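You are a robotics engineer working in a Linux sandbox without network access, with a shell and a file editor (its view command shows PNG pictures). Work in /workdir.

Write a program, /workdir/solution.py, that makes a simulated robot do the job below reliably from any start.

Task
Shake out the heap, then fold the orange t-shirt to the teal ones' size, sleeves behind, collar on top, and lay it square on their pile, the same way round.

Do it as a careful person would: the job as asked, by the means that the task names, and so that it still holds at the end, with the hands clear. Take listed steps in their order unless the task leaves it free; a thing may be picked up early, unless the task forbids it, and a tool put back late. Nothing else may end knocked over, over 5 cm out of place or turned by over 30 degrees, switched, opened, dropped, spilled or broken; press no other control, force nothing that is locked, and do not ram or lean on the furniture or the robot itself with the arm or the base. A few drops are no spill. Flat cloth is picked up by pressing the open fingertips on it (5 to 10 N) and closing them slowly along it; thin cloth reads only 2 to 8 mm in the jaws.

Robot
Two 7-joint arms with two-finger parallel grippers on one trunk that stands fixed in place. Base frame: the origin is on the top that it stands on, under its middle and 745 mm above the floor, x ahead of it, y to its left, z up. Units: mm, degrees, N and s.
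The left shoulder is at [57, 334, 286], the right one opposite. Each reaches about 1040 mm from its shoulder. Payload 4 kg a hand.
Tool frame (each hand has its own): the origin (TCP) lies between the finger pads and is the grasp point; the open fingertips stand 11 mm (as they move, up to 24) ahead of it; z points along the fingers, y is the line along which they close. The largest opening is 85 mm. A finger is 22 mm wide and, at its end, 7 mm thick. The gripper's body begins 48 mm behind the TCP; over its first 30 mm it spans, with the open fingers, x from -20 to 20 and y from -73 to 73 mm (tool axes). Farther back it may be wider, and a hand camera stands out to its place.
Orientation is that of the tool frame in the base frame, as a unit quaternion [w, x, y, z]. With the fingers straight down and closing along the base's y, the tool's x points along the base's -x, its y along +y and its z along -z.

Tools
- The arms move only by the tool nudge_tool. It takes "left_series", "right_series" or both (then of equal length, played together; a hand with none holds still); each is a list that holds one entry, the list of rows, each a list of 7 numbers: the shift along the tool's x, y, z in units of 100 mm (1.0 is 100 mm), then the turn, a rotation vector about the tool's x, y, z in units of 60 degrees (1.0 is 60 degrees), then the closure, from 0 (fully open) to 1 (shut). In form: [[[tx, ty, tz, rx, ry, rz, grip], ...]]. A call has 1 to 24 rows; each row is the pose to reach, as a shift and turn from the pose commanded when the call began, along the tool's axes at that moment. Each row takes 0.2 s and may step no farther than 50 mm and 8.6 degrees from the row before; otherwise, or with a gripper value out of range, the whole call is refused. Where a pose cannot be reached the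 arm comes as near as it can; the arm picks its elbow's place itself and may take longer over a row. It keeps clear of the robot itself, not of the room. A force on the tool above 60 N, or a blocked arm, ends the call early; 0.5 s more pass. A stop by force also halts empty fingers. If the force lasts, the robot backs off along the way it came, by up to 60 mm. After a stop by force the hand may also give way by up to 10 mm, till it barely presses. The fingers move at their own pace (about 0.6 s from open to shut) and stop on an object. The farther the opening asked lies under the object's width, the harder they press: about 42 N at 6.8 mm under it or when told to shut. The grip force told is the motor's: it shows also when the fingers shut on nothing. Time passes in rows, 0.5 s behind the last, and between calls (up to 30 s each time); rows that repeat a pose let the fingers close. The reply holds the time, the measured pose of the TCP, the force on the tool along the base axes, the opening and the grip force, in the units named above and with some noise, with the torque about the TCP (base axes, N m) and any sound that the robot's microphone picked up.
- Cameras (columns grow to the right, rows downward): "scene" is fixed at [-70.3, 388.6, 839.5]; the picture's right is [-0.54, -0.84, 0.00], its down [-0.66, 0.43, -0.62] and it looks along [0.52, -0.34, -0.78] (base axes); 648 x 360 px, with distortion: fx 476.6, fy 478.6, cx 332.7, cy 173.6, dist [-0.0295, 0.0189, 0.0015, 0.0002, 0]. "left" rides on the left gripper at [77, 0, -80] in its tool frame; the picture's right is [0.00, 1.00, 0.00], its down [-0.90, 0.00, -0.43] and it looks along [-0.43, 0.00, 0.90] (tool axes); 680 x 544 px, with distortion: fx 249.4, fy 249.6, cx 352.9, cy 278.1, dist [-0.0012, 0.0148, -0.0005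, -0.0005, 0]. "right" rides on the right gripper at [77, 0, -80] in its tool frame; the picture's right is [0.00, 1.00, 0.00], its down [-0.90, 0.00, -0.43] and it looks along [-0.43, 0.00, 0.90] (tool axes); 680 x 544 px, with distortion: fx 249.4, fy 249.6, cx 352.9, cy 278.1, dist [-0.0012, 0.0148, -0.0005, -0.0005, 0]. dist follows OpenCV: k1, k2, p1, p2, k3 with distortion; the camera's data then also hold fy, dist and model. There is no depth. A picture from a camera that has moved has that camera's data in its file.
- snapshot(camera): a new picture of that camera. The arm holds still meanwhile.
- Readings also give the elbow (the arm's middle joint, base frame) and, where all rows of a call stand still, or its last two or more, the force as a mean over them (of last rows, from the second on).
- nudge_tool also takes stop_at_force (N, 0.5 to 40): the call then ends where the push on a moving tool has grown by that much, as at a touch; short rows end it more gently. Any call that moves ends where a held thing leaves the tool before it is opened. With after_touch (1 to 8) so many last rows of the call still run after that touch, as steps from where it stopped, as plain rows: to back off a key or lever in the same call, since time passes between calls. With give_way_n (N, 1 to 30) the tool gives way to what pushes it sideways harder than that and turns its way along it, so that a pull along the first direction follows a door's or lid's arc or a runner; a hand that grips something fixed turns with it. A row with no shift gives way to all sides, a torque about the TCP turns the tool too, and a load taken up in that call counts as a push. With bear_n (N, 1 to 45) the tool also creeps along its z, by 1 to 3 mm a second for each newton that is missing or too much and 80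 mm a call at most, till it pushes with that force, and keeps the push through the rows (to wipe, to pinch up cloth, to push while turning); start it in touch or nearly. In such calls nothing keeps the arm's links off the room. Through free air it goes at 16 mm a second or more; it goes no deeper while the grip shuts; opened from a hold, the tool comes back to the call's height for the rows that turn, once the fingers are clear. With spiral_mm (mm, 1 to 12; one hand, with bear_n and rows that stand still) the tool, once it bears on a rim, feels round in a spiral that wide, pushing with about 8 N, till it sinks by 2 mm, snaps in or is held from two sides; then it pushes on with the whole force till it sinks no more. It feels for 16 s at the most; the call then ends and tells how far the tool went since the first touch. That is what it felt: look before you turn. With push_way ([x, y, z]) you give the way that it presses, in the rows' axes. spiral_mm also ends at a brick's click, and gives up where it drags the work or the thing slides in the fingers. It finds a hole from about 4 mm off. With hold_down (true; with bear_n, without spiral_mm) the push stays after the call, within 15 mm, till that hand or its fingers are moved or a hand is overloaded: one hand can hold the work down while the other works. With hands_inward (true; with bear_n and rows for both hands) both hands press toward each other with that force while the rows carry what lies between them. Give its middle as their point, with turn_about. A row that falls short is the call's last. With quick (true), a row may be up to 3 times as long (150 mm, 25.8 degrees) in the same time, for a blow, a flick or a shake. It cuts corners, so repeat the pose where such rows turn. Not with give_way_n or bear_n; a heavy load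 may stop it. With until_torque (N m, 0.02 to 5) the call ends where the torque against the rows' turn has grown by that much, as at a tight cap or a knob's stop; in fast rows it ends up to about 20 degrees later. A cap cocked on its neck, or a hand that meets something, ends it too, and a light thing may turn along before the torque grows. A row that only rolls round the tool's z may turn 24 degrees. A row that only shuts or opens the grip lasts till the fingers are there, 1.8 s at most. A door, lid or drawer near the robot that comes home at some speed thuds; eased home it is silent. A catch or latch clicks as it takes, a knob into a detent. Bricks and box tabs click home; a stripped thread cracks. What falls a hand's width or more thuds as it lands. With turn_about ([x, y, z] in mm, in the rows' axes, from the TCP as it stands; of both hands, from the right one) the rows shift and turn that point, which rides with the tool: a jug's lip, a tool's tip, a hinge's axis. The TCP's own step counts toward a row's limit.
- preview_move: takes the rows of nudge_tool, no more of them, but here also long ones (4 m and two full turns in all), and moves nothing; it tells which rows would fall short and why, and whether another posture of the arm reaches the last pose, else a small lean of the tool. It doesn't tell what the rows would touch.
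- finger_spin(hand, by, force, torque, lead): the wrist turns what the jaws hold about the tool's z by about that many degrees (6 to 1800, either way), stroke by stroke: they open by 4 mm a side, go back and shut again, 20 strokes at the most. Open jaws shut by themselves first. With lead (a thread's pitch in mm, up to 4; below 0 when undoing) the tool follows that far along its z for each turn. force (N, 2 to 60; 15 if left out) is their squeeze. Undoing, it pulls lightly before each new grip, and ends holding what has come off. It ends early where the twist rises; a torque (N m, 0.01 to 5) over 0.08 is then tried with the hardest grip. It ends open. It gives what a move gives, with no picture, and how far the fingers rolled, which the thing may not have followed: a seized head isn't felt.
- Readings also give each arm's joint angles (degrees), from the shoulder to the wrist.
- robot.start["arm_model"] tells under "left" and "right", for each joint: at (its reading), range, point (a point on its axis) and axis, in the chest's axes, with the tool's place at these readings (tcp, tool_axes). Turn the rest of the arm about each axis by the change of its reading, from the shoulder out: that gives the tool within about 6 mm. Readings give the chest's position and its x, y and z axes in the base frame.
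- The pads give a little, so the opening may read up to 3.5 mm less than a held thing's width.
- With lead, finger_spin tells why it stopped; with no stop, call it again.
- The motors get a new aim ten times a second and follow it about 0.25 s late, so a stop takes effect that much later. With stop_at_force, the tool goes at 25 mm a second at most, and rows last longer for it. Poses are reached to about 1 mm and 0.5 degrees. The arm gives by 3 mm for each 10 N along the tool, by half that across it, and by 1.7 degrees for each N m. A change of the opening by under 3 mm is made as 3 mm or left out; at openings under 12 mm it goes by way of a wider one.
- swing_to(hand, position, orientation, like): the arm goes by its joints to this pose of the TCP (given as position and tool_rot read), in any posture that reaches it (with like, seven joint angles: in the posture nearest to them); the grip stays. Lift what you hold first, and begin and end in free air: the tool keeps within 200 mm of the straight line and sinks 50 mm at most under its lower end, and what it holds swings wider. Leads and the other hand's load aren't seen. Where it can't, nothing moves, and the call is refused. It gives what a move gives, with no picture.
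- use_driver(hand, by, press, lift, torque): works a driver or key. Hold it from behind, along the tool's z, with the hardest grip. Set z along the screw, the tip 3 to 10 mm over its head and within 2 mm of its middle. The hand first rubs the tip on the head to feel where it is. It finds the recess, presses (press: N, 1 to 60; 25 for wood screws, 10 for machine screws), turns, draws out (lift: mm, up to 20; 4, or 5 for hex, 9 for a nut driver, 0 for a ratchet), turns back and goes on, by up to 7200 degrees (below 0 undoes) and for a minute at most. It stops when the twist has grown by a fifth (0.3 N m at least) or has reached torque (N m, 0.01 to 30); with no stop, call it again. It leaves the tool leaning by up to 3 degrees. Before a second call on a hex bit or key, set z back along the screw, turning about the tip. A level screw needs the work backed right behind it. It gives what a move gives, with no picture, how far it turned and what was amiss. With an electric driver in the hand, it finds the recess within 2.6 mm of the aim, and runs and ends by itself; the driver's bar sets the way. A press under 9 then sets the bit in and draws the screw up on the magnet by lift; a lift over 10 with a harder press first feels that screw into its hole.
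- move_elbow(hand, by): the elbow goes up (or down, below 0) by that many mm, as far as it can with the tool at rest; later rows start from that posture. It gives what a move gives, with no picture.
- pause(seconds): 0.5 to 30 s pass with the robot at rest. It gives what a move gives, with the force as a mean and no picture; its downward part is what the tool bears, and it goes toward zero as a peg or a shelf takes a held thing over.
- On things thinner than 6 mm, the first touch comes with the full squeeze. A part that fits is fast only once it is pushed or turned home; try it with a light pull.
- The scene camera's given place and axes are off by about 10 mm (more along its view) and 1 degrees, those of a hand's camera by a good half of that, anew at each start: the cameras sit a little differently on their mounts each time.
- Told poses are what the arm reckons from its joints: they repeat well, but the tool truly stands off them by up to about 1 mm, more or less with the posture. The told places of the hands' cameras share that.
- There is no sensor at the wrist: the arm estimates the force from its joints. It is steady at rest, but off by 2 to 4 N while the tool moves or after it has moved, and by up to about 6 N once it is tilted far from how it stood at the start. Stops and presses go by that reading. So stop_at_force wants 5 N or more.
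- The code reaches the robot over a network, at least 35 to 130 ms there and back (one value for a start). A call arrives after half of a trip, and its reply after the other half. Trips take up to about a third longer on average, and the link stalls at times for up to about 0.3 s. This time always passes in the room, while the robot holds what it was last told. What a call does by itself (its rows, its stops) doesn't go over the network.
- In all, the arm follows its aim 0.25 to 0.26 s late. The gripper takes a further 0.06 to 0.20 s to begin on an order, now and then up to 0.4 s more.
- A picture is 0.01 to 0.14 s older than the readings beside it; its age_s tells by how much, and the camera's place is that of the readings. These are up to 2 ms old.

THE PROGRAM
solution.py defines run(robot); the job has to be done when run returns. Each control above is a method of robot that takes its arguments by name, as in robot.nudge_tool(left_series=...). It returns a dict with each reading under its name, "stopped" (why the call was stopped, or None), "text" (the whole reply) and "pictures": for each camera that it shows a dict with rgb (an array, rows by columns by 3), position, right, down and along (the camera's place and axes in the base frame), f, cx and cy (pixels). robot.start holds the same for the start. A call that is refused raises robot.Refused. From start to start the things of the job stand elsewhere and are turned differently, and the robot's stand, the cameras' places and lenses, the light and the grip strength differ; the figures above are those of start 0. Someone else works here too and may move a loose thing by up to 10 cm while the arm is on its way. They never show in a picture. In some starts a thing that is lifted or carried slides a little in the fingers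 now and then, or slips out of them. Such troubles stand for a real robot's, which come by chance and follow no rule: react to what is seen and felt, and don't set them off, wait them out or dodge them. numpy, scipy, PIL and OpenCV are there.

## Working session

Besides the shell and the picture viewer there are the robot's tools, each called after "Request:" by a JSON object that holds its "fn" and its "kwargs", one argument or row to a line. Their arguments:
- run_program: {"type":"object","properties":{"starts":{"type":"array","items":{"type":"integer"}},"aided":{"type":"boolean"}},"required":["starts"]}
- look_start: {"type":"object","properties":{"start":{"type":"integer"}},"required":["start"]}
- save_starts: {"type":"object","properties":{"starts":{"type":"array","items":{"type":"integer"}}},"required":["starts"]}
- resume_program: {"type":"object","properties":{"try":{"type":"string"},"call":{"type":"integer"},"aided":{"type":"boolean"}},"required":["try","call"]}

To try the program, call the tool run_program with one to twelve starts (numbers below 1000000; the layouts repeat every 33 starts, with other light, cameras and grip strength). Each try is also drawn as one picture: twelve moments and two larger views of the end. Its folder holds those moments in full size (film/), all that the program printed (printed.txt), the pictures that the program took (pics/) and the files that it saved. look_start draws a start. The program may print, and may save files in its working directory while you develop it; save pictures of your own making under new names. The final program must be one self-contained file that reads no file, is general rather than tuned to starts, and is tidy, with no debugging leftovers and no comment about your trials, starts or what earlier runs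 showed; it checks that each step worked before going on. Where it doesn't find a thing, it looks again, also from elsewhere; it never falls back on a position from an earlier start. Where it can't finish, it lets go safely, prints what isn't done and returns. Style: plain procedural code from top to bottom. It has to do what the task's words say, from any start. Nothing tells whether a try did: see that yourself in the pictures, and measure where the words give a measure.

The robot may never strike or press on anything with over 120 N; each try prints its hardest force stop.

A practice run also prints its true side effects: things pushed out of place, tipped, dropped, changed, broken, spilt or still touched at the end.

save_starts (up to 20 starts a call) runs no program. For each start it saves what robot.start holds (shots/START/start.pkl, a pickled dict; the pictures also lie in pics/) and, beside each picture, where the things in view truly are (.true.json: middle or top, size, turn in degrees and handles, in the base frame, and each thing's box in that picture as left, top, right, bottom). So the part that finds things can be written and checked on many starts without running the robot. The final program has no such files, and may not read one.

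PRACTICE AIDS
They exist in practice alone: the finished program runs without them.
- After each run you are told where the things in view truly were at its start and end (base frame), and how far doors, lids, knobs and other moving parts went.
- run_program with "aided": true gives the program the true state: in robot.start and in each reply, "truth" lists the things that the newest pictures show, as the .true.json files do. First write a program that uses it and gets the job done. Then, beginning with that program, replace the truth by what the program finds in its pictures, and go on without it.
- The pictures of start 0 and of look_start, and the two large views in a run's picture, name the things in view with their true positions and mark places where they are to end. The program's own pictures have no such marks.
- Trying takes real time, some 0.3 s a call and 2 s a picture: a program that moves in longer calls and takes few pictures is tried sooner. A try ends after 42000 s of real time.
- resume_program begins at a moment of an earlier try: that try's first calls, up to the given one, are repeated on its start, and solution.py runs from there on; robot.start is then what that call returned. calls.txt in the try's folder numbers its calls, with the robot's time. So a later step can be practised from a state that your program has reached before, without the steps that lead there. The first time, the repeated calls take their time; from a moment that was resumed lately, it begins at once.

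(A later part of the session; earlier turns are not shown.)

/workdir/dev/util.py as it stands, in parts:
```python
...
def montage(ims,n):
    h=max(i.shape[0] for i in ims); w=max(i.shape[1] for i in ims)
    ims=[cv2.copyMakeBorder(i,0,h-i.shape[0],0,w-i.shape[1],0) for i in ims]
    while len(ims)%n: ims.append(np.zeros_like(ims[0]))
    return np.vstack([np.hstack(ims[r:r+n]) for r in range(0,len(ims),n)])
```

View /workdir/pics/tops.png

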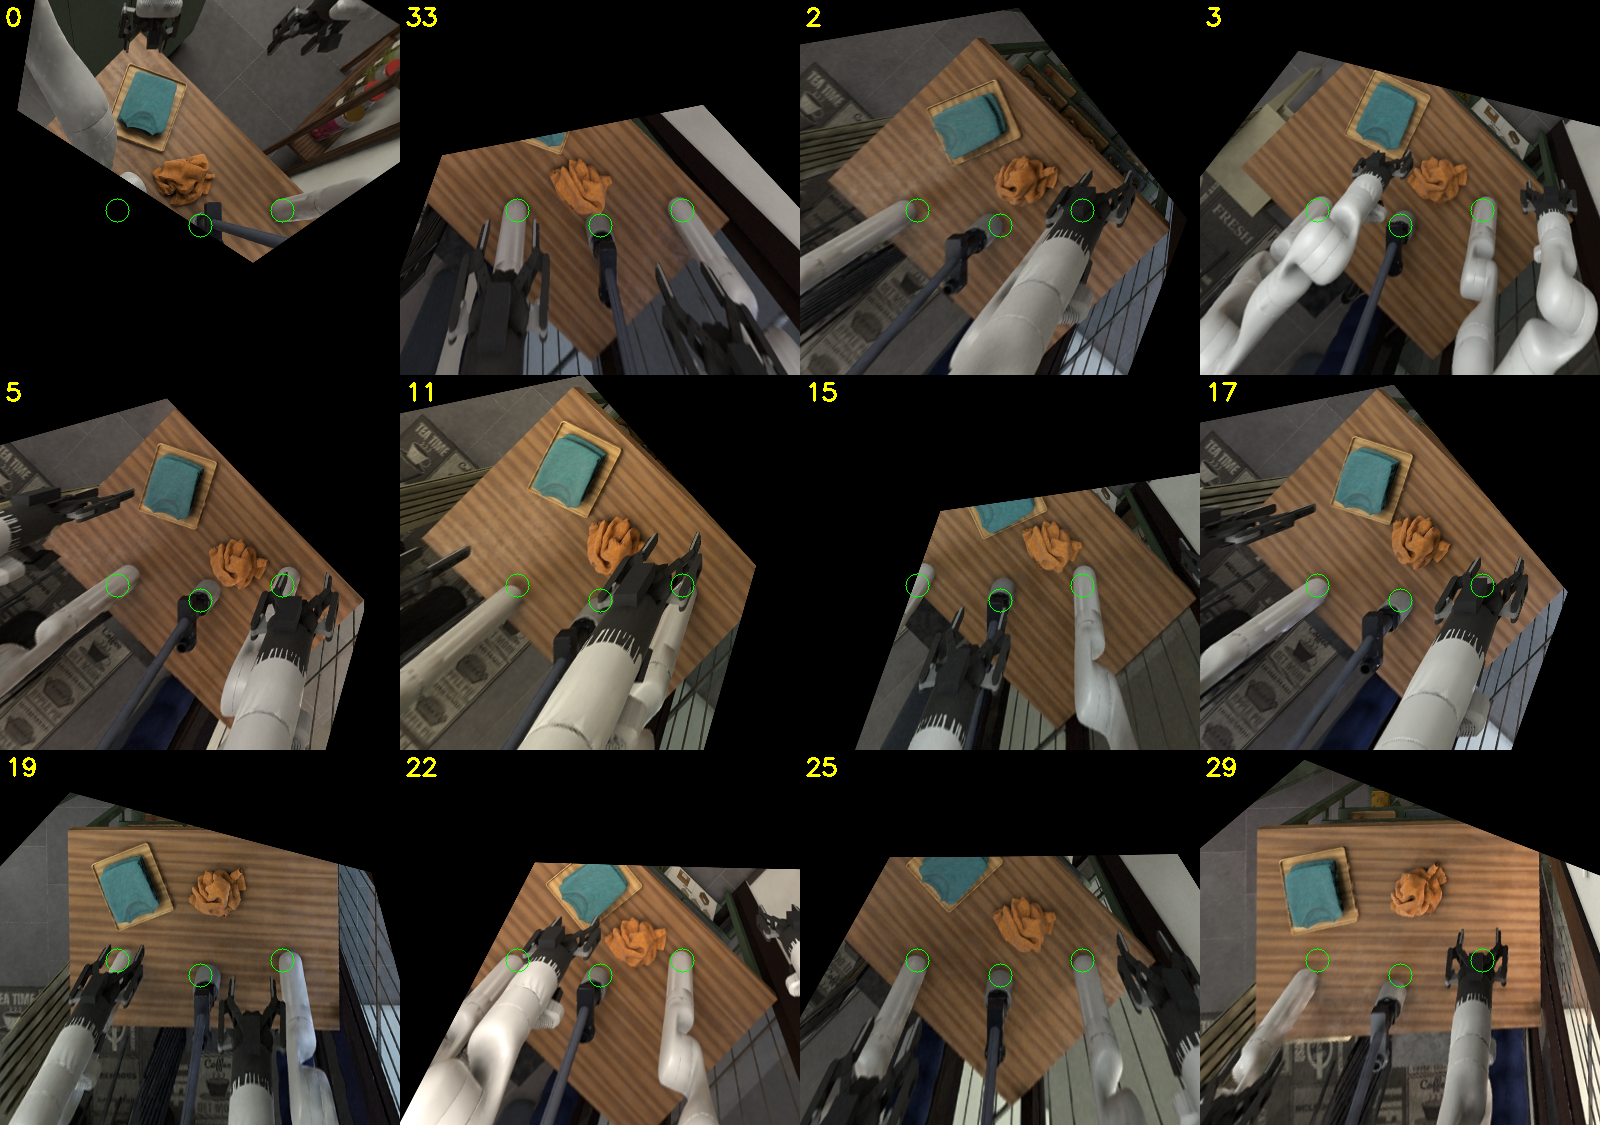

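```bash
cd /workdir
cat > dev/lib0.py <<'EOF'
import time
import cv2
import numpy as np
from scipy.spatial.transform import Rotation as Rot

HANDS = ("left", "right")
S = {}

def begin(robot):
    S["robot"] = robot
    S["now"] = robot.start
    S["grip"] = {h: (1.0 if robot.start[h + "_finger_gap"] < 15 else 1 - robot.start[h + "_finger_gap"] / 85.2) for h in HANDS}

def call(name, **kw):
    r = getattr(S["robot"], name)(**kw)
    if "left_position" in r:
        S["now"] = r
    if "truth" in r: S["truth"] = r["truth"]
    return r

def pos(h):
    return np.array(S["now"][h + "_position"], float)

def rot(h):
    w, x, y, z = S["now"][h + "_tool_rot"]
    return Rot.from_quat([x, y, z, w])

def gap(h):
    return S["now"][h + "_finger_gap"]

def down(yaw=0.0, pitch=0.0, roll=0.0):
    """Fingers down; pitch>0 tips the fingers toward the yaw heading."""
    return Rot.from_euler("ZYX", [yaw, -pitch, roll], degrees=True) * Rot.from_quat([0, 1, 0, 0])

def play(paths, **kw):
    n = len(next(iter(paths.values())))
    for a in range(0, n, 24):
        args = {}
        for h, path in paths.items():
            p0, r0 = pos(h), rot(h)
            rows = [[*(r0.inv().apply(p - p0) / 100), *((r0.inv() * r).as_rotvec(degrees=True) / 60), float(np.clip(g, 0, 1))] for p, r, g in path[a:a + 24]]
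            args[h + "_series"] = [[[float(v) for v in row] for row in rows]]
            S["grip"][h] = rows[-1][6]
        r = call("nudge_tool", **args, **kw)
        if r["stopped"]:
            print("stopped:", r["stopped"])
            return r
    return r

def go(goals, step=45.0, turn=7.0, rows=1, hold=0, **kw):
    full = {}
    for h, g in goals.items():
        g = list(g) + [None] * (3 - len(g))
        full[h] = (pos(h) if g[0] is None else np.array(g[0], float), rot(h) if g[1] is None else g[1], S["grip"][h] if g[2] is None else g[2])
        rows = max(rows, np.linalg.norm(full[h][0] - pos(h)) / step, np.degrees((rot(h).inv() * full[h][1]).magnitude()) / turn)
    n = int(np.ceil(rows))
    paths = {}
    for h, (p, r, g) in full.items():
        p0, r0, g0 = pos(h), rot(h), S["grip"][h]
        v = (r0.inv() * r).as_rotvec()
        paths[h] = [(p0 + (p - p0) * t, r0 * Rot.from_rotvec(v * t), g0 + (g - g0) * t) for t in list(np.arange(1, n + 1) / n) + [1.0] * hold]
    return play(paths, **kw)

def snap(c):
    return call("snapshot", camera=c)["pictures"][c]

def shirt():
    return [t for t in S.get("truth", S["robot"].start.get("truth")) if t["name"].startswith("orange")][0]

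def rep(tag=""):
    n = S["now"]
    print(tag, "t=%.1f" % n["time"], *[f'| {h[0]} {n[h+"_position"]} gap {n[h+"_finger_gap"]} F {n[h+"_wrist_force"]}' for h in HANDS])
EOF
cat > dev/e1.py <<'EOF'
def run(robot):
    begin(robot)
    t0=time.time()
    print(robot.start["truth"])
    r=go({"left":([330,100,380],down(0,-25)),"right":([400,-150,300],down(0,-25))})
    print(r["text"], list(r["pictures"]), list(r), time.time()-t0)
    snap("left"); r=snap("right"); print(r["text"],list(r),time.time()-t0)
    go({"left":([400,330,300],down(-60,30)),"right":([367,-41,200],down(0,0))})
    r=go({"right":([367,-41,55],None,0.3)})
    rep(); print(time.time()-t0)
    go({"right":(None,None,1)},rows=5,hold=2)
    rep(); print(time.time()-t0)
    r=go({"right":([367,-41,520],)})
    print(r["text"]); print(time.time()-t0)
    snap("left"); snap("scene"); snap("right")
EOF
cat > dev/mk.sh <<'EOF'
#!/bin/bash
cd /workdir/dev; cat "$@" > ../solution.py
EOF
chmod +x dev/mk.sh; dev/mk.sh lib0.py e1.py
```

```text
(no output)
```

Request:
{"fn": "run_program", "kwargs": {
  "starts": [1],
  "aided": true
}}

```text
start 1: the program crashed; ended at 2 s after 3 calls; force stops 0; side effects: none; picture: runs/004_start1/film.png
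truly, at the start (base frame, mm): orange t-shirt middle [367.0, -41.0, 31.0], its own corners (two of the hem, then the upper outer ends) [[400.0, -36.0, 8.0], [376.0, -25.0, 1.0], [326.0, 54.0, 1.0], [374.0, -144.0, 2.0]], the middle of its top edge [320.0, -50.0, 2.0], 21% lying open; folded teal t-shirt middle [352.0, 251.0, 36.0], turned 97.0 degrees; folded teal t-shirt middle [350.0, 256.0, 15.0], turned 94.0 degrees; linen tray middle [353.0, 257.0, 6.0], turned 95.0 degrees; balcony door left sash middle [262.0, -591.0, 362.0], slid to 0.0 (shut 0.0, open 600.0)
truly, at the end (base frame, mm): orange t-shirt middle [367.0, -41.0, 31.0], its own corners (two of the hem, then the upper outer ends) [[400.0, -36.0, 8.0], [376.0, -25.0, 1.0], [326.0, 54.0, 1.0], [374.0, -144.0, 2.0]], the middle of its top edge [320.0, -50.0, 2.0], 21% lying open; folded teal t-shirt middle [352.0, 251.0, 36.0], turned 97.0 degrees; folded teal t-shirt middle [350.0, 256.0, 15.0], turned 94.0 degrees; linen tray middle [353.0, 257.0, 6.0], turned 95.0 degrees
truly, parts that move: balcony door left sash slides from 0 (shut) to 600 (open) mm: 0 at the start, 0 to 0 on the way, 0 at the end
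0, 1.0], [374.0, -144.0, 2.0]], 'lies_open': 0.21, 'neck': [320.0, -50.0, 2.0]}, {'name': 'folded teal t-shirt', 'centre': [352.0, 251.0, 36.0], 'size': [189.0, 229.0, 21.0], 'yaw': 97.0, 'tilt': 0, 'foot_top_z': [26.0, 47.0]}, {'name': 'folded teal t-shirt', 'centre': [350.0, 256.0, 15.0], 'size': [189.0, 229.0, 21.0], 'yaw': 94.0, 'tilt': 0, 'foot_top_z': [3.0, 27.0]}, {'name': 'linen tray', 'centre': [353.0, 257.0, 6.0], 'size': [250.0, 290.0, 12.0], 'yaw': 95.0, 'tilt': 0, 'foot_top_z': [0.0, 12.0]}, {'name': 'balcony door left sash', 'centre': [262.0, -591.0, 362.0], 'handles': [[613.0, -547.0, 305.0]], 'moves': 'slides', 'axis': [-1.0, 0.0, 0.0], 'now': 0.0, 'shut_open': [0.0, 600.0]}]
time: 1.8
left_position: [329.4, 99.3, 380.4]
left_tool_rot: [-0.215, 0.001, 0.977, 0.001]
left_wrist_force: [-1.0, 2.2, 1.0]
left_wrist_torque: [-0.1, -0.32, 0.24]
left_finger_gap: 85.2
left_gripper_force: 0.0
left_joint angles: [-0.7, 28.9, -53.7, 71.5, 3.6, 106.5, 128.1]
left_elbow: [259.2, 340.0, 657.1]
right_position: [399.6, -150.2, 299.7]
right_tool_rot: [-0.216, 0.001, 0.976, -0.001]
right_wrist_force: [-0.6, 1.4, 0.3]
right_wrist_torque: [-0.16, 0.02, 0.01]
right_finger_gap: 85.2
right_gripper_force: 0.1
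right_joint angles: [-9.7, 40.1, -59.8, 74.5, 15.8, 100.8, 131.9]
right_elbow: [322.0, -383.1, 611.1]
left joints allow a turn about the tool's z of: [80.0, -330.0]
right joints allow a turn about the tool's z of: [360.0, -70.0]
chest position: [0.1, 0.0, 285.8]
chest axes: [[1.0, 0.0001, 0.0], [-0.0001, 1.0, 0.0], [0.0, 0.0, 1.0]] [] ['stopped', 'text', 'time', 'left_position', 'left_tool_rot', 'left_wrist_force', 'left_wrist_torque', 'left_finger_gap', 'left_gripper_force', 'left_joint angles', 'left_elbow', 'right_position', 'right_tool_rot', 'right_wrist_force', 'right_wrist_torque', 'right_finger_gap', 'right_gripper_force', 'right_joint angles', 'right_elbow', "left joints allow a turn about the tool's z of", "right joints allow a turn about the tool's z of", 'chest position', 'chest axes', 'truth', 'pictures'] 4.365842342376709
Traceback (most recent call last):
  File "solution.py", line 79, in run
    snap("left"); r=snap("right"); print(r["text"],list(r),time.time()-t0)
                                         ~^^^^^^^^
KeyError: 'text'
```

```bash
cd /workdir; sed -i 's/print(r\["text"\],list(r),time.time()-t0)/print(time.time()-t0)/; s/print(robot.start\["truth"\])/pass/; s/print(r\["text"\], list(r\["pictures"\]), list(r), /print(/; s/print(r\["text"\]); /rep(); /' dev/e1.py; dev/mk.sh lib0.py e1.py
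```

```text
(no output)
```

Request:
{"fn": "run_program", "kwargs": {
  "starts": [1],
  "aided": true
}}

```text
start 1: the program ran to its end; ended at 20 s after 10 calls; force stops 0; side effects: child tee is still touched; picture: runs/005_start1/film.png
truly, at the start (base frame, mm): orange t-shirt middle [367.0, -41.0, 31.0], its own corners (two of the hem, then the upper outer ends) [[400.0, -36.0, 8.0], [376.0, -25.0, 1.0], [326.0, 54.0, 1.0], [374.0, -144.0, 2.0]], the middle of its top edge [320.0, -50.0, 2.0], 21% lying open; folded teal t-shirt middle [352.0, 251.0, 36.0], turned 97.0 degrees; folded teal t-shirt middle [350.0, 256.0, 15.0], turned 94.0 degrees; linen tray middle [353.0, 257.0, 6.0], turned 95.0 degrees; balcony door left sash middle [262.0, -591.0, 362.0], slid to 0.0 (shut 0.0, open 600.0)
truly, at the end (base frame, mm): orange t-shirt middle [370.0, -41.0, 422.0], its own corners (two of the hem, then the upper outer ends) [[392.0, -43.0, 452.0], [356.0, -46.0, 372.0], [331.0, 15.0, 329.0], [443.0, -66.0, 247.0]], the middle of its top edge [310.0, -52.0, 350.0], 14% lying open; folded teal t-shirt middle [352.0, 251.0, 36.0], turned 97.0 degrees; folded teal t-shirt middle [350.0, 256.0, 15.0], turned 94.0 degrees; linen tray middle [353.0, 257.0, 6.0], turned 95.0 degrees
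truly, parts that move: balcony door left sash slides from 0 (shut) to 600 (open) mm: 0 at the start, 0 to 0 on the way, 0 at the end
6.614543676376343
10.350214719772339
 t=6.5 | l [399.4, 329.8, 298.7] gap 85.2 F [0.5, -0.5, -1.8] | r [366.9, -40.4, 54.8] gap 59.6 F [-2.0, 1.2, 0.6]
49.96118974685669
 t=14.2 | l [399.4, 329.8, 298.7] gap 85.2 F [0.8, -0.3, -1.8] | r [367.0, -41.0, 55.3] gap 8.8 F [-1.3, 1.8, 0.2]
410.02819299697876
 t=19.5 | l [399.4, 329.8, 298.6] gap 85.2 F [0.6, -0.4, -1.7] | r [367.5, -40.7, 518.3] gap 8.8 F [-2.7, 0.1, -1.1]
678.6557404994965
```

```bash
cd /workdir; ls -R runs/005_start1; cat runs/005_start1/calls.txt; which gcc cc g++ clang tcc rustc go as ld; python3 -V; python3 -c "help('modules')" 2>/dev/null | tr -s ' \n' ' ' | cut -c1-3500; lscpu | head -20
```

```text
runs/005_start1:
calls.txt
film
film.png
pics
printed.txt
solution.py

runs/005_start1/film:
00_0s.png
01_0s.png
02_5s.png
03_5s.png
04_14s.png
05_14s.png
06_19s.png
07_19s.png
08_20s.png
09_20s.png
10_20s.png
11_20s.png

runs/005_start1/pics:
000_left.json
000_left.png
000_right.json
000_right.png
000_scene.json
000_scene.png
002_left.json
002_left.png
003_right.json
003_right.png
011_left.json
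011_left.png
012_scene.json
012_scene.png
013_right.json
013_right.png
1 1.8 s nudge_tool
2 1.9 s snapshot
3 2.0 s snapshot
4 5.1 s nudge_tool
5 6.5 s nudge_tool
6 14.2 s nudge_tool
7 19.5 s nudge_tool
8 19.6 s snapshot
9 19.7 s snapshot
10 19.8 s snapshot
Python 3.13.15
 Please wait a moment while I gather a list of all available modules... OpenGL _statistics fileinput rlcompleter PIL _string fnmatch robot_link __future__ _strptime fractions runpy __hello__ _struct fsspec sched __phello__ _suggestions ftplib scipy _abc _symtable functools secrets _aix_support _sysconfig gc select _android_support _sysconfigdata__linux_x86_64-linux-gnu genericpath selectors _apple_support _testbuffer getopt shelve _ast _testcapi getpass shlex _asyncio _testclinic gettext shutil _bisect _testclinic_limited glfw signal _blake2 _testexternalinspection glob site _bz2 _testimportmultiple graphlib smtplib _codecs _testinternalcapi grp socket _codecs_cn _testlimitedcapi gzip socketserver _codecs_hk _testmultiphase hashlib solution _codecs_iso2022 _testsinglephase heapq sqlite3 _codecs_jp _thread hmac sre_compile _codecs_kr _threading_local html sre_constants _codecs_tw _tokenize http sre_parse _collections _tracemalloc idlelib ssl _collections_abc _typing imaplib stat _colorize _uuid importlib statistics _compat_pickle _warnings importlib_resources string _compression _weakref inspect stringprep _contextvars _weakrefset io struct _csv _xxtestfuzz ipaddress subprocess _ctypes _zoneinfo itertools symtable _ctypes_test abc json sys _curses absl keyword sysconfig _curses_panel antigravity linecache syslog _datetime argparse locale tabnanny _dbm array logging tarfile _decimal ast lzma tempfile _elementtree asyncio mailbox termios _functools atexit marshal test _gdbm base64 math textwrap _hashlib bdb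 mimetypes this _heapq binascii mmap threading _imp bisect modulefinder time _interpchannels builtins mujoco timeit _interpqueues bz2 multiprocessing tkinter _interpreters cProfile netrc token _io calendar ntpath tokenize _ios_support cmath nturl2path tomllib _json cmd numbers trace _locale code numpy traceback _lsprof codecs opcode tracemalloc _lzma codeop operator tty _markupbase collections optparse turtle _md5 colorsys os turtledemo _multibytecodec compileall pathlib types _multiprocessing concurrent pdb typing _opcode configparser pickle typing_extensions _opcode_metadata contextlib pickletools unicodedata _operator contextvars pkgutil unittest _osx_support copy platform urllib _pickle copyreg plistlib uuid _posixshmem csv poplib venv _posixsubprocess ctypes posix warnings _py_abc curses posixpath wave _pydatetime cv2 pprint weakref _pydecimal dataclasses profile webbrowser _pyio datetime pstats wsgiref _pylong dbm pty xml _pyrepl decimal pwd xmlrpc _queue difflib py_compile xxlimited _random dis pyclbr xxlimited_35 _sha1 doctest pydoc xxsubtype _sha2 email pydoc_data zipapp _sha3 encodings pyexpat zipfile _signal ensurepip queue zipimport _sitebuiltins enum quopri zipp _socket errno random zlib _sqlite3 etils re zoneinfo _sre faulthandler readline _ssl fcntl reprlib _stat filecmp resource Enter any module name to get more help. Or, type "modules spam" to search for modules whose name or summary contain the string "spam". which: no gcc in (/usr/local/sbin:/usr/local/bin:/usr/sbin:/usr/bin:/sbin:/bin)
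which: no cc in (/usr/local/sbin:/usr/local/bin:/usr/sbin:/usr/bin:/sbin:/bin)
which: no g++ in (/usr/local/sbin:/usr/local/bin:/usr/sbin:/usr/bin:/sbin:/bin)
which: no clang in (/usr/local/sbin:/usr/local/bin:/usr/sbin:/usr/bin:/sbin:/bin)
which: no tcc in (/usr/local/sbin:/usr/local/bin:/usr/sbin:/usr/bin:/sbin:/bin)
which: no rustc in (/usr/local/sbin:/usr/local/bin:/usr/sbin:/usr/bin:/sbin:/bin)
which: no go in (/usr/local/sbin:/usr/local/bin:/usr/sbin:/usr/bin:/sbin:/bin)
which: no as in (/usr/local/sbin:/usr/local/bin:/usr/sbin:/usr/bin:/sbin:/bin)
which: no ld in (/usr/local/sbin:/usr/local/bin:/usr/sbin:/usr/bin:/sbin:/bin)
bash: lscpu: command not found
```

View /workdir/runs/005_start1/film.png

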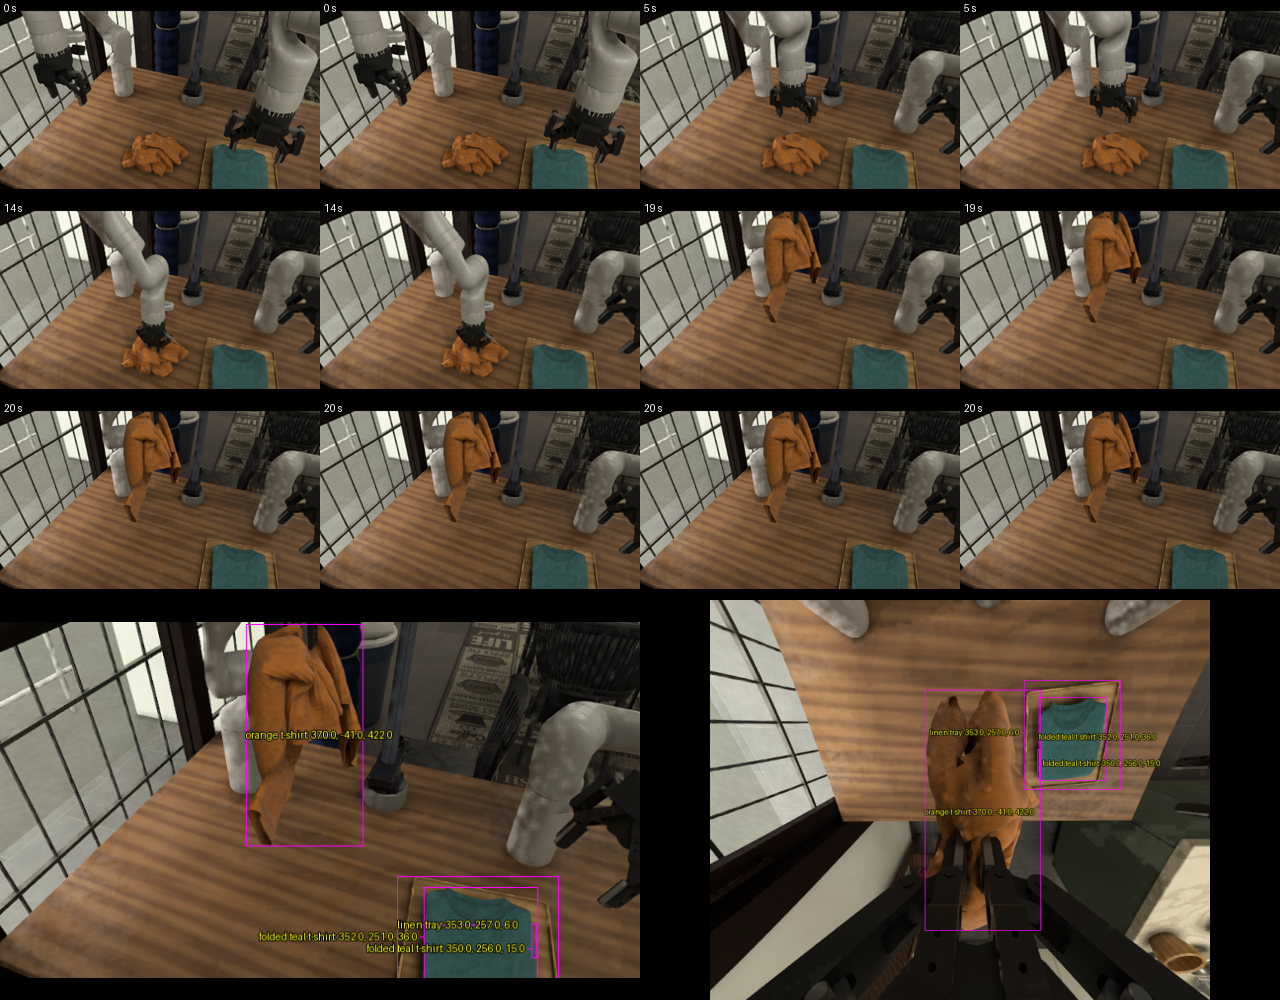

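View /workdir/pics/v.png

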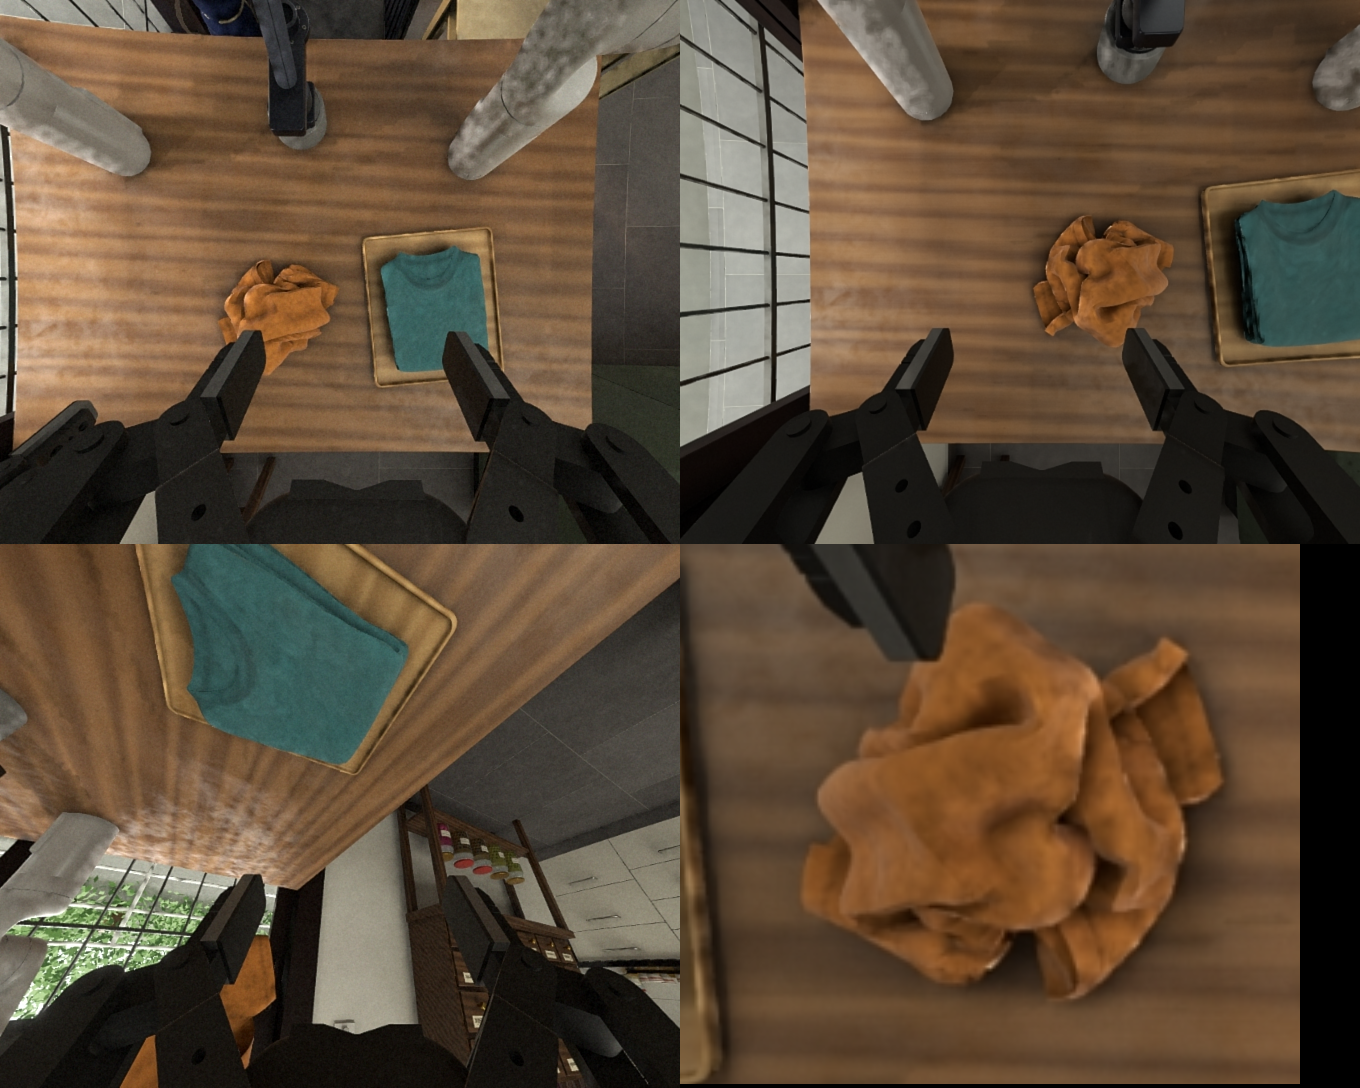

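```bash
cd /workdir
cat >> dev/lib0.py <<'EOF'

def tip(g):
    return np.sqrt(57.15 ** 2 - (g / 2 - 5.4) ** 2) - 32.5

def at_tip(p, r, g=0.0):
    return np.array(p, float) - r.apply([0, 0, tip(g)])

def track(keys, **kw):
    """keys: list of (rows, {hand: (tip position, rot, grip)}); played as one path."""
    hands = list(keys[0][1])
    cur = {h: (pos(h) + rot(h).apply([0, 0, tip(0)]), rot(h), S["grip"][h]) for h in hands}
    paths = {h: [] for h in hands}
    lim = 3 if kw.get("quick") else 1
    for n, goal in keys:
        nxt = {}
        for h in hands:
            g = list(goal.get(h, ())) + [None] * 3
            nxt[h] = tuple(cur[h][i] if g[i] is None else g[i] for i in range(3))
            a = np.degrees((cur[h][1].inv() * nxt[h][1]).magnitude())
            n = max(n, (np.linalg.norm(np.array(nxt[h][0]) - cur[h][0]) + a * 0.43) / (48 * lim), a / (8 * lim))
        n = int(np.ceil(n))
        for h in hands:
            (p0, r0, g0), (p, r, g) = cur[h], nxt[h]
            p0, p = np.array(p0, float), np.array(p, float)
            v = (r0.inv() * r).as_rotvec()
            for t in np.arange(1, n + 1) / n:
                rt = r0 * Rot.from_rotvec(v * t)
                paths[h].append((at_tip(p0 + (p - p0) * t, rt), rt, g0 + (g - g0) * t))
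        cur = nxt
    return play(paths, **kw)

T0 = time.time()
def rep(tag=""):
    n = S["now"]
    print(tag, "t=%.1f real %.0f" % (n["time"], time.time() - T0), *[f'| {h[0]} {np.round(pos(h) + rot(h).apply([0, 0, tip(0)])).astype(int).tolist()} g {n[h+"_finger_gap"]} F {n[h+"_wrist_force"]}' for h in HANDS])
    try:
        s = shirt()
        print("      ", np.array(s["own_corners"]).astype(int).tolist(), "neck", s["neck"], s["lies_open"], s["top_z"])
    except Exception:
        pass
EOF
cat > dev/e2.py <<'EOF'
def run(robot):
    begin(robot)
    print("wall",time.time())
    s=shirt(); c=np.array(s["centre"])
    var={456:0,430:1,397:2,393:3}[min([456,430,397,393],key=lambda v:abs(v-c[0]))]
    ends=dict(zip(HANDS,np.array(s["own_corners"][2:])))
    d=ends["left"]-ends["right"]; d[2]=0; d/=np.linalg.norm(d); fwd=np.array([d[1],-d[0],0])
    a=np.degrees(np.arctan2(d[1],d[0]))
    sg={"left":1,"right":-1}
    tilt=[25,25,15,35][var]
    R={"left":down(a,-tilt),"right":down(a-180,-tilt)}
    z0=11*np.sin(np.radians(tilt))-[1,2,1,0][var]
    P={h:ends[h]*[1,1,0]-sg[h]*d*8+fwd*10+[0,0,z0] for h in HANDS}
    g=1-45/85
    track([(1,{h:(P[h]+R[h].apply([0,0,-140]),R[h],g) for h in HANDS})]); rep("above")
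    snap("left"); snap("right")
    track([(3,{h:(P[h]+R[h].apply([0,0,-12]),) for h in HANDS}),(1,{h:(P[h],) for h in HANDS})]); rep("down")
    track([(1,{h:(P[h]+d*(0.6 if k%2 else -0.6),None,g+(1-g)*(k+1)/5) for h in HANDS}) for k in range(5)]); rep("closed")
    R={"left":down(90,-35),"right":down(-90,-35)}
    def both(x,z,w,y=-220): return {h:([x,y+sg[h]*w/2,z],R[h]) for h in HANDS}
    track([(3,{h:(P[h]+[0,0,120]+sg[h]*d*40,) for h in HANDS}),(1,both(400,520,400))]); rep("lifted")
    s=shirt(); n=np.array(s["neck"])
    w=sum(np.linalg.norm(np.array(both(400,520,400)[h][0])-n) for h in HANDS)-15
    print("w",w)
    track([(2,both(400,520,w))]); rep("spread")
    snap("scene"); snap("left")
    if var==0: keys=[(1,both(400+dx,520,w)) for dx in [70,-70,70,-70,70,0]]
    if var==1: keys=[(1,both(400,520+dz,w)) for dz in [130,0,130,0,130,0]]
    if var==2: keys=[(1,both(400+dx,520,w)) for dx in [130,130,0,0,130,130,0]]
    if var==3: keys=[(1,both(400,520+dz,w)) for dz in [130,130,0,0,130,130,0]]
    track(keys,quick=True); rep("shaken")
    snap("scene"); snap("left")
    track([(1,both(150,470,w)),(1,both(250,380,w)),(1,both(580,25,w))]); rep("laid")
    snap("scene")
    track([(2,{h:(v[0],v[1],0.5) for h,v in both(580,28,w).items()}),(1,both(580,60,w+60)),(1,both(450,350,w+60))]); rep("free")
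    snap("left"); snap("right"); snap("scene")
    print("wall",time.time())
EOF
dev/mk.sh lib0.py e2.py
```

```text
(no output)
```

Request:
{"fn": "run_program", "kwargs": {
  "starts": [21,8,29,28],
  "aided": true
}}

```text
start 21: the program ran to its end; ended at 15 s after 18 calls; force stops 0; side effects: balcony door sash2 is still touched; picture: runs/006_start21/film.png
truly, at the start (base frame, mm): orange t-shirt middle [456.0, -146.0, 31.0], its own corners (two of the hem, then the upper outer ends) [[489.0, -139.0, 8.0], [465.0, -129.0, 1.0], [410.0, -53.0, 1.0], [470.0, -249.0, 2.0]], the middle of its top edge [411.0, -157.0, 2.0], 21% lying open; folded teal t-shirt middle [546.0, 201.0, 36.0], turned 105.0 degrees; folded teal t-shirt middle [544.0, 203.0, 15.0], turned 103.0 degrees; linen tray middle [546.0, 206.0, 6.0], turned 104.0 degrees; balcony door left sash middle [361.0, -691.0, 362.0], slid to 0.0 (shut 0.0, open 600.0)
truly, at the end (base frame, mm): orange t-shirt middle [321.0, -540.0, 9.0], its own corners (two of the hem, then the upper outer ends) [[242.0, -623.0, -62.0], [351.0, -607.0, -63.0], [327.0, -492.0, 1.0], [346.0, -367.0, 11.0]], the middle of its top edge [299.0, -580.0, 31.0], 24% lying open; balcony door left sash middle [361.0, -691.0, 362.0], slid to 0.0 (shut 0.0, open 600.0)
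truly, parts that move: balcony door left sash slides from 0 (shut) to 600 (open) mm: 0 at the start, 0 to 0 on the way, 0 at the end
wall 1798725288.4300792
above t=3.9 real 8 | l [405, -1, 130] g 44.8 F [-0.7, -0.5, -1.3] | r [495, -295, 131] g 44.8 F [1.0, -0.7, 1.7]
       [[489, -139, 8], [465, -129, 1], [410, -53, 1], [470, -249, 2]] neck [411.0, -157.0, 2.0] 0.21 100.0
down t=5.4 real 23 | l [422, -58, 5] g 44.8 F [-0.5, 0.0, 2.1] | r [478, -239, 4] g 44.8 F [1.6, -1.7, 3.0]
       [[489, -139, 8], [465, -129, 1], [411, -55, 1], [470, -249, 1]] neck [411.0, -157.0, 2.0] 0.21 101.0
closed t=7.4 real 86 | l [422, -59, 6] g 4.0 F [-1.7, -1.3, 5.2] | r [478, -238, 6] g 3.2 F [2.8, -1.1, 6.9]
       [[490, -139, 8], [465, -129, 1], [423, -54, 1], [479, -244, 1]] neck [411.0, -157.0, 2.0] 0.21 99.0
lifted t=11.2 real 201 | l [401, -21, 517] g 4.0 F [-0.3, -0.5, -0.7] | r [404, -413, 501] g 3.2 F [2.7, 0.6, -1.9]
       [[407, -274, 191], [391, -40, 272], [414, -12, 503], [403, -417, 496]] neck [394.0, -209.0, 364.0] 0.17 536.0
w 492.61349692048475
spread t=12.0 real 222 | l [401, 3, 519] g 4.0 F [0.2, -0.2, -1.5] | r [404, -415, 504] g 3.2 F [1.9, -1.1, 0.0]
       [[401, -270, 205], [388, -16, 275], [413, 11, 504], [403, -420, 498]] neck [396.0, -200.0, 379.0] 0.15 538.0
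shaken t=12.9 real 248 | l [470, 25, 521] g 4.0 F [-1.3, -1.6, 0.1] | r [406, -418, 505] g 3.2 F [0.4, 0.2, -1.4]
       [[422, -266, 225], [503, -8, 274], [482, 32, 505], [405, -422, 499]] neck [441.0, -190.0, 395.0] 0.17 540.0
stopped: stopped in row 3 (right hand): the arm was blocked (upper arm on something outside); the commanded pose is now the measured one
laid t=14.3 real 296 | l [395, 24, 508] g 4.0 F [-2.5, -2.9, -0.9] | r [349, -425, 497] g 3.2 F [0.7, -1.1, 1.8]
       [[317, -281, 223], [318, -10, 275], [405, 33, 491], [348, -429, 491]] neck [361.0, -194.0, 387.0] 0.23 528.0
stopped: stopped in row 2 (right hand): the arm was blocked; the commanded pose is now the measured one
free t=15.3 real 316 | l [406, 25, 485] g 8.0 F [0.8, -0.2, -2.6] | r [359, -425, 479] g 8.4 F [0.2, -0.6, -0.4]
       [[251, -683, 106], [331, -651, -28], [326, -483, 1], [337, -344, 128]] neck [312.0, -571.0, 53.0] 0.25 130.0
wall 1798725612.6175413

start 8: the program ran to its end; ended at 17 s after 18 calls; force stops 0; side effects: none; picture: runs/006_start8/film.png
truly, at the start (base frame, mm): orange t-shirt middle [430.0, -153.0, 31.0], its own corners (two of the hem, then the upper outer ends) [[456.0, -132.0, 8.0], [430.0, -133.0, 1.0], [347.0, -90.0, 1.0], [488.0, -239.0, 2.0]], the middle of its top edge [394.0, -183.0, 2.0], 21% lying open; folded teal t-shirt middle [437.0, 144.0, 36.0], turned 86.0 degrees; balcony door left sash middle [312.0, -741.0, 362.0], slid to 0.0 (shut 0.0, open 600.0); folded teal t-shirt middle [439.0, 156.0, 15.0], turned 84.0 degrees; linen tray middle [439.0, 149.0, 6.0], turned 85.0 degrees
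truly, at the end (base frame, mm): orange t-shirt middle [228.0, 13.0, 20.0], its own corners (two of the hem, then the upper outer ends) [[208.0, -127.0, 2.0], [254.0, 71.0, 2.0], [284.0, 128.0, 7.0], [241.0, -179.0, 1.0]], the middle of its top edge [154.0, 35.0, 6.0], 27% lying open; balcony door left sash middle [312.0, -741.0, 362.0], slid to 0.0 (shut 0.0, open 600.0)
truly, parts that move: balcony door left sash slides from 0 (shut) to 600 (open) mm: 0 at the start, 0 to 0 on the way, 0 at the end
wall 1798725284.6523612
above t=4.5 real 11 | l [319, -46, 129] g 44.0 F [0.1, 0.9, -0.3] | r [531, -269, 129] g 44.4 F [-0.1, 0.9, -0.8]
       [[456, -132, 8], [430, -133, 1], [347, -90, 1], [488, -239, 2]] neck [394.0, -183.0, 2.0] 0.21 101.0
down t=6.0 real 26 | l [361, -89, 5] g 44.4 F [-0.7, 0.5, 4.6] | r [489, -226, 4] g 44.4 F [-0.8, 0.3, 4.5]
       [[456, -132, 8], [430, -133, 1], [348, -92, 1], [487, -238, 2]] neck [394.0, -183.0, 2.0] 0.21 101.0
closed t=7.8 real 75 | l [360, -92, 7] g 4.4 F [-0.3, -1.4, 8.4] | r [492, -225, 6] g 3.2 F [-1.1, 2.8, 10.4]
       [[457, -132, 8], [430, -133, 1], [358, -88, 0], [495, -230, 1]] neck [394.0, -183.0, 2.0] 0.2 99.0
lifted t=11.1 real 175 | l [402, -22, 514] g 4.0 F [1.2, 0.5, -0.6] | r [406, -410, 497] g 3.2 F [-0.7, 1.3, 0.5]
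       [[400, -245, 200], [453, -1, 308], [415, -9, 499], [405, -416, 491]] neck [397.0, -208.0, 361.0] 0.17 532.0
w 496.2567011856693
spread t=11.9 real 197 | l [401, 2, 517] g 4.0 F [0.4, -1.7, -0.4] | r [407, -413, 499] g 3.2 F [0.8, 1.9, -1.0]
       [[409, -239, 219], [439, 19, 309], [413, 15, 501], [406, -418, 494]] neck [399.0, -200.0, 376.0] 0.17 535.0
shaken t=13.0 real 230 | l [401, 15, 583] g 4.0 F [0.8, -4.2, -1.9] | r [407, -414, 500] g 3.2 F [-0.1, 1.8, -0.5]
       [[417, -236, 231], [402, 37, 328], [412, 29, 568], [406, -419, 494]] neck [388.0, -176.0, 420.0] 0.15 602.0
laid t=14.9 real 281 | l [233, 23, 507] g 4.0 F [-0.5, -2.1, -1.6] | r [258, -443, 481] g 3.2 F [-0.7, 5.6, 1.0]
       [[273, -292, 210], [268, -9, 255], [244, 34, 489], [256, -448, 475]] neck [239.0, -204.0, 389.0] 0.17 526.0
stopped: stopped in row 3 (right hand): the arm was blocked (upper arm on something outside); the commanded pose is now the measured one
free t=16.9 real 311 | l [273, 24, 454] g 9.6 F [0.6, 0.0, -1.6] | r [295, -449, 428] g 9.2 F [-0.6, 1.1, 1.0]
       [[208, -127, 2], [254, 71, 2], [284, 128, 7], [241, -179, 1]] neck [154.0, 35.0, 6.0] 0.27 81.0
wall 1798725601.238771

start 29: the program ran to its end; ended at 14 s after 18 calls; force stops 0; side effects: pressed on balcony door sash1 with the arm or base; picture: runs/006_start29/film.png
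truly, at the start (base frame, mm): orange t-shirt middle [397.0, -99.0, 31.0], its own corners (two of the hem, then the upper outer ends) [[430.0, -89.0, 8.0], [404.0, -81.0, 1.0], [343.0, -11.0, 1.0], [420.0, -200.0, 2.0]], the middle of its top edge [353.0, -115.0, 2.0], 22% lying open; folded teal t-shirt middle [406.0, 273.0, 36.0], turned 101.0 degrees; balcony door left sash middle [262.0, -641.0, 362.0], slid to 0.0 (shut 0.0, open 600.0); folded teal t-shirt middle [404.0, 275.0, 15.0], turned 99.0 degrees; linen tray middle [406.0, 278.0, 6.0], turned 100.0 degrees
truly, at the end (base frame, mm): orange t-shirt middle [397.0, -99.0, 31.0], its own corners (two of the hem, then the upper outer ends) [[430.0, -89.0, 8.0], [404.0, -81.0, 1.0], [343.0, -11.0, 1.0], [420.0, -200.0, 2.0]], the middle of its top edge [353.0, -115.0, 2.0], 22% lying open; balcony door left sash middle [262.0, -641.0, 362.0], slid to 0.0 (shut 0.0, open 600.0); folded teal t-shirt middle [406.0, 273.0, 36.0], turned 101.0 degrees; folded teal t-shirt middle [404.0, 275.0, 15.0], turned 99.0 degrees; linen tray middle [406.0, 278.0, 6.0], turned 100.0 degrees
truly, parts that move: balcony door left sash slides from 0 (shut) to 600 (open) mm: 0 at the start, 0 to 0 on the way, 0 at the end
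wall 1798725289.051585
above t=3.2 real 7 | l [344, 32, 165] g 50.8 F [-1.0, -0.8, -0.8] | r [453, -246, 158] g 50.4 F [1.3, 1.0, -0.4]
       [[430, -89, 8], [404, -81, 1], [343, -11, 1], [420, -200, 2]] neck [353.0, -115.0, 2.0] 0.22 100.0
down t=6.6 real 19 | l [346, 22, 127] g 44.7 F [-0.1, 0.8, 0.0] | r [451, -244, 154] g 45.1 F [1.3, 0.5, -0.3]
       [[430, -89, 8], [404, -81, 1], [343, -11, 1], [420, -200, 2]] neck [353.0, -115.0, 2.0] 0.22 100.0
closed t=7.5 real 22 | l [350, 3, 65] g 40.7 F [-0.7, 0.5, -0.5] | r [443, -227, 106] g 40.3 F [0.9, 1.3, -0.3]
       [[430, -89, 8], [404, -81, 1], [343, -11, 1], [420, -200, 2]] neck [353.0, -115.0, 2.0] 0.22 100.0
lifted t=8.7 real 27 | l [342, 21, 118] g 0.0 F [-0.5, 0.2, -2.9] | r [442, -226, 122] g 0.0 F [1.0, 1.6, -0.1]
       [[430, -89, 8], [404, -81, 1], [343, -11, 1], [420, -200, 2]] neck [353.0, -115.0, 2.0] 0.22 100.0
w 1116.6901564769678
spread t=10.7 real 35 | l [369, 168, 305] g 0.0 F [-1.3, -0.4, -2.0] | r [424, -452, 284] g 0.0 F [1.0, 2.0, 0.3]
       [[430, -89, 8], [404, -81, 1], [343, -11, 1], [420, -200, 2]] neck [353.0, -115.0, 2.0] 0.22 100.0
shaken t=11.7 real 43 | l [422, 225, 376] g 0.0 F [0.0, -0.8, -2.0] | r [424, -455, 284] g 0.0 F [0.4, 2.6, -0.6]
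       [[430, -89, 8], [404, -81, 1], [343, -11, 1], [420, -200, 2]] neck [353.0, -115.0, 2.0] 0.22 100.0
stopped: stopped in row 3 (right hand): the arm was blocked (forearm on something outside); the commanded pose is now the measured one
laid t=12.8 real 50 | l [401, 234, 383] g 0.0 F [-0.4, 0.7, -2.0] | r [406, -468, 297] g 0.0 F [-0.7, 2.3, -0.9]
       [[430, -89, 8], [404, -81, 1], [343, -11, 1], [420, -200, 2]] neck [353.0, -115.0, 2.0] 0.22 100.0
stopped: stopped in row 2 (right hand): the arm was blocked (forearm on something outside); the commanded pose is now the measured one
free t=13.7 real 55 | l [405, 235, 380] g 8.0 F [-0.5, 0.3, -2.4] | r [408, -467, 296] g 8.0 F [-0.2, 0.9, 0.2]
       [[430, -89, 8], [404, -81, 1], [343, -11, 1], [420, -200, 2]] neck [353.0, -115.0, 2.0] 0.22 100.0
wall 1798725348.8302586

start 28: the program ran to its end; ended at 14 s after 18 calls; force stops 1, the hardest at 75 N; side effects: balcony door sash1 is still touched; picture: runs/006_start28/film.png
truly, at the start (base frame, mm): orange t-shirt middle [393.0, -122.0, 31.0], its own corners (two of the hem, then the upper outer ends) [[426.0, -116.0, 8.0], [402.0, -105.0, 1.0], [350.0, -27.0, 1.0], [402.0, -225.0, 2.0]], the middle of its top edge [346.0, -131.0, 2.0], 21% lying open; balcony door left sash middle [262.0, -691.0, 362.0], slid to 0.0 (shut 0.0, open 600.0); folded teal t-shirt middle [377.0, 199.0, 36.0], turned 109.0 degrees; folded teal t-shirt middle [375.0, 204.0, 15.0], turned 106.0 degrees; linen tray middle [377.0, 204.0, 6.0], turned 107.0 degrees
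truly, at the end (base frame, mm): orange t-shirt middle [338.0, 137.0, 70.0], its own corners (two of the hem, then the upper outer ends) [[317.0, -1.0, 5.0], [362.0, 125.0, 48.0], [433.0, 214.0, 56.0], [396.0, 114.0, 52.0]], the middle of its top edge [402.0, 103.0, 51.0], 20% lying open; folded teal t-shirt middle [377.0, 199.0, 36.0], turned 109.0 degrees; folded teal t-shirt middle [375.0, 204.0, 15.0], turned 106.0 degrees; balcony door left sash middle [262.0, -691.0, 362.0], slid to -0.0 (shut 0.0, open 600.0); linen tray middle [377.0, 204.0, 6.0], turned 107.0 degrees
truly, parts that move: balcony door left sash slides from 0 (shut) to 600 (open) mm: 0 at the start, 0 to 0 on the way, -0 at the end
wall 1798725287.0961244
above t=3.9 real 9 | l [341, 46, 120] g 44.9 F [-0.1, 0.3, 1.1] | r [430, -293, 121] g 45.2 F [1.1, 0.1, 0.9]
       [[426, -116, 8], [402, -105, 1], [350, -27, 1], [402, -225, 2]] neck [346.0, -131.0, 2.0] 0.21 100.0
down t=5.9 real 24 | l [362, -33, 7] g 44.9 F [-0.5, 0.9, 3.1] | r [410, -214, 7] g 45.2 F [0.8, 0.9, 3.5]
       [[426, -116, 8], [402, -105, 1], [351, -31, 1], [402, -225, 2]] neck [346.0, -132.0, 2.0] 0.21 101.0
closed t=8.2 real 85 | l [361, -33, 9] g 4.0 F [-1.5, 0.3, 6.3] | r [410, -215, 8] g 3.2 F [0.8, 0.7, 4.2]
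       [[426, -117, 8], [402, -105, 1], [362, -31, 1], [411, -221, 1]] neck [347.0, -132.0, 2.0] 0.21 99.0
lifted t=9.5 real 126 | l [351, 7, 124] g 4.0 F [0.7, 0.1, 0.9] | r [416, -245, 94] g 3.2 F [0.3, 0.5, 0.3]
       [[426, -115, 5], [402, -102, 1], [357, 23, 108], [417, -250, 87]] neck [346.0, -131.0, 2.0] 0.23 142.0
w 1113.1226263529102
spread t=11.0 real 173 | l [364, 94, 230] g 4.0 F [-0.3, -4.0, 0.8] | r [411, -368, 196] g 3.2 F [1.7, 2.3, 0.6]
       [[412, -131, 2], [380, -4, 2], [372, 104, 212], [411, -374, 189]] neck [365.0, -130.0, 99.0] 0.23 247.0
shaken t=12.0 real 207 | l [369, 136, 311] g 4.0 F [1.2, -16.9, -2.9] | r [409, -370, 205] g 3.2 F [-0.9, 17.2, 4.2]
       [[405, -165, 3], [410, 77, 69], [378, 141, 295], [409, -375, 198]] neck [354.0, -105.0, 188.0] 0.19 329.0
stopped: stopped in row 3 (right hand): the force on the tool passed its limit at 75 N (the readings are from after the stop); the commanded pose is now the measured one
laid t=13.2 real 246 | l [341, 151, 331] g 4.0 F [-1.3, -0.6, -0.2] | r [379, -409, 238] g 0.0 F [1.6, 0.7, 2.3]
       [[350, -8, 46], [363, 145, 48], [354, 156, 320], [400, 154, 51]] neck [373.0, 108.0, 87.0] 0.16 343.0
stopped: stopped in row 3 (right hand): the arm was blocked (forearm on something outside); the commanded pose is now the measured one
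free t=14.3 real 271 | l [374, 175, 290] g 8.1 F [-0.9, 0.0, 2.7] | r [405, -454, 211] g 8.1 F [-0.3, 0.1, 1.4]
       [[317, -1, 5], [362, 125, 48], [433, 214, 56], [396, 114, 52]] neck [402.0, 103.0, 51.0] 0.2 132.0
wall 1798725564.6417646
```

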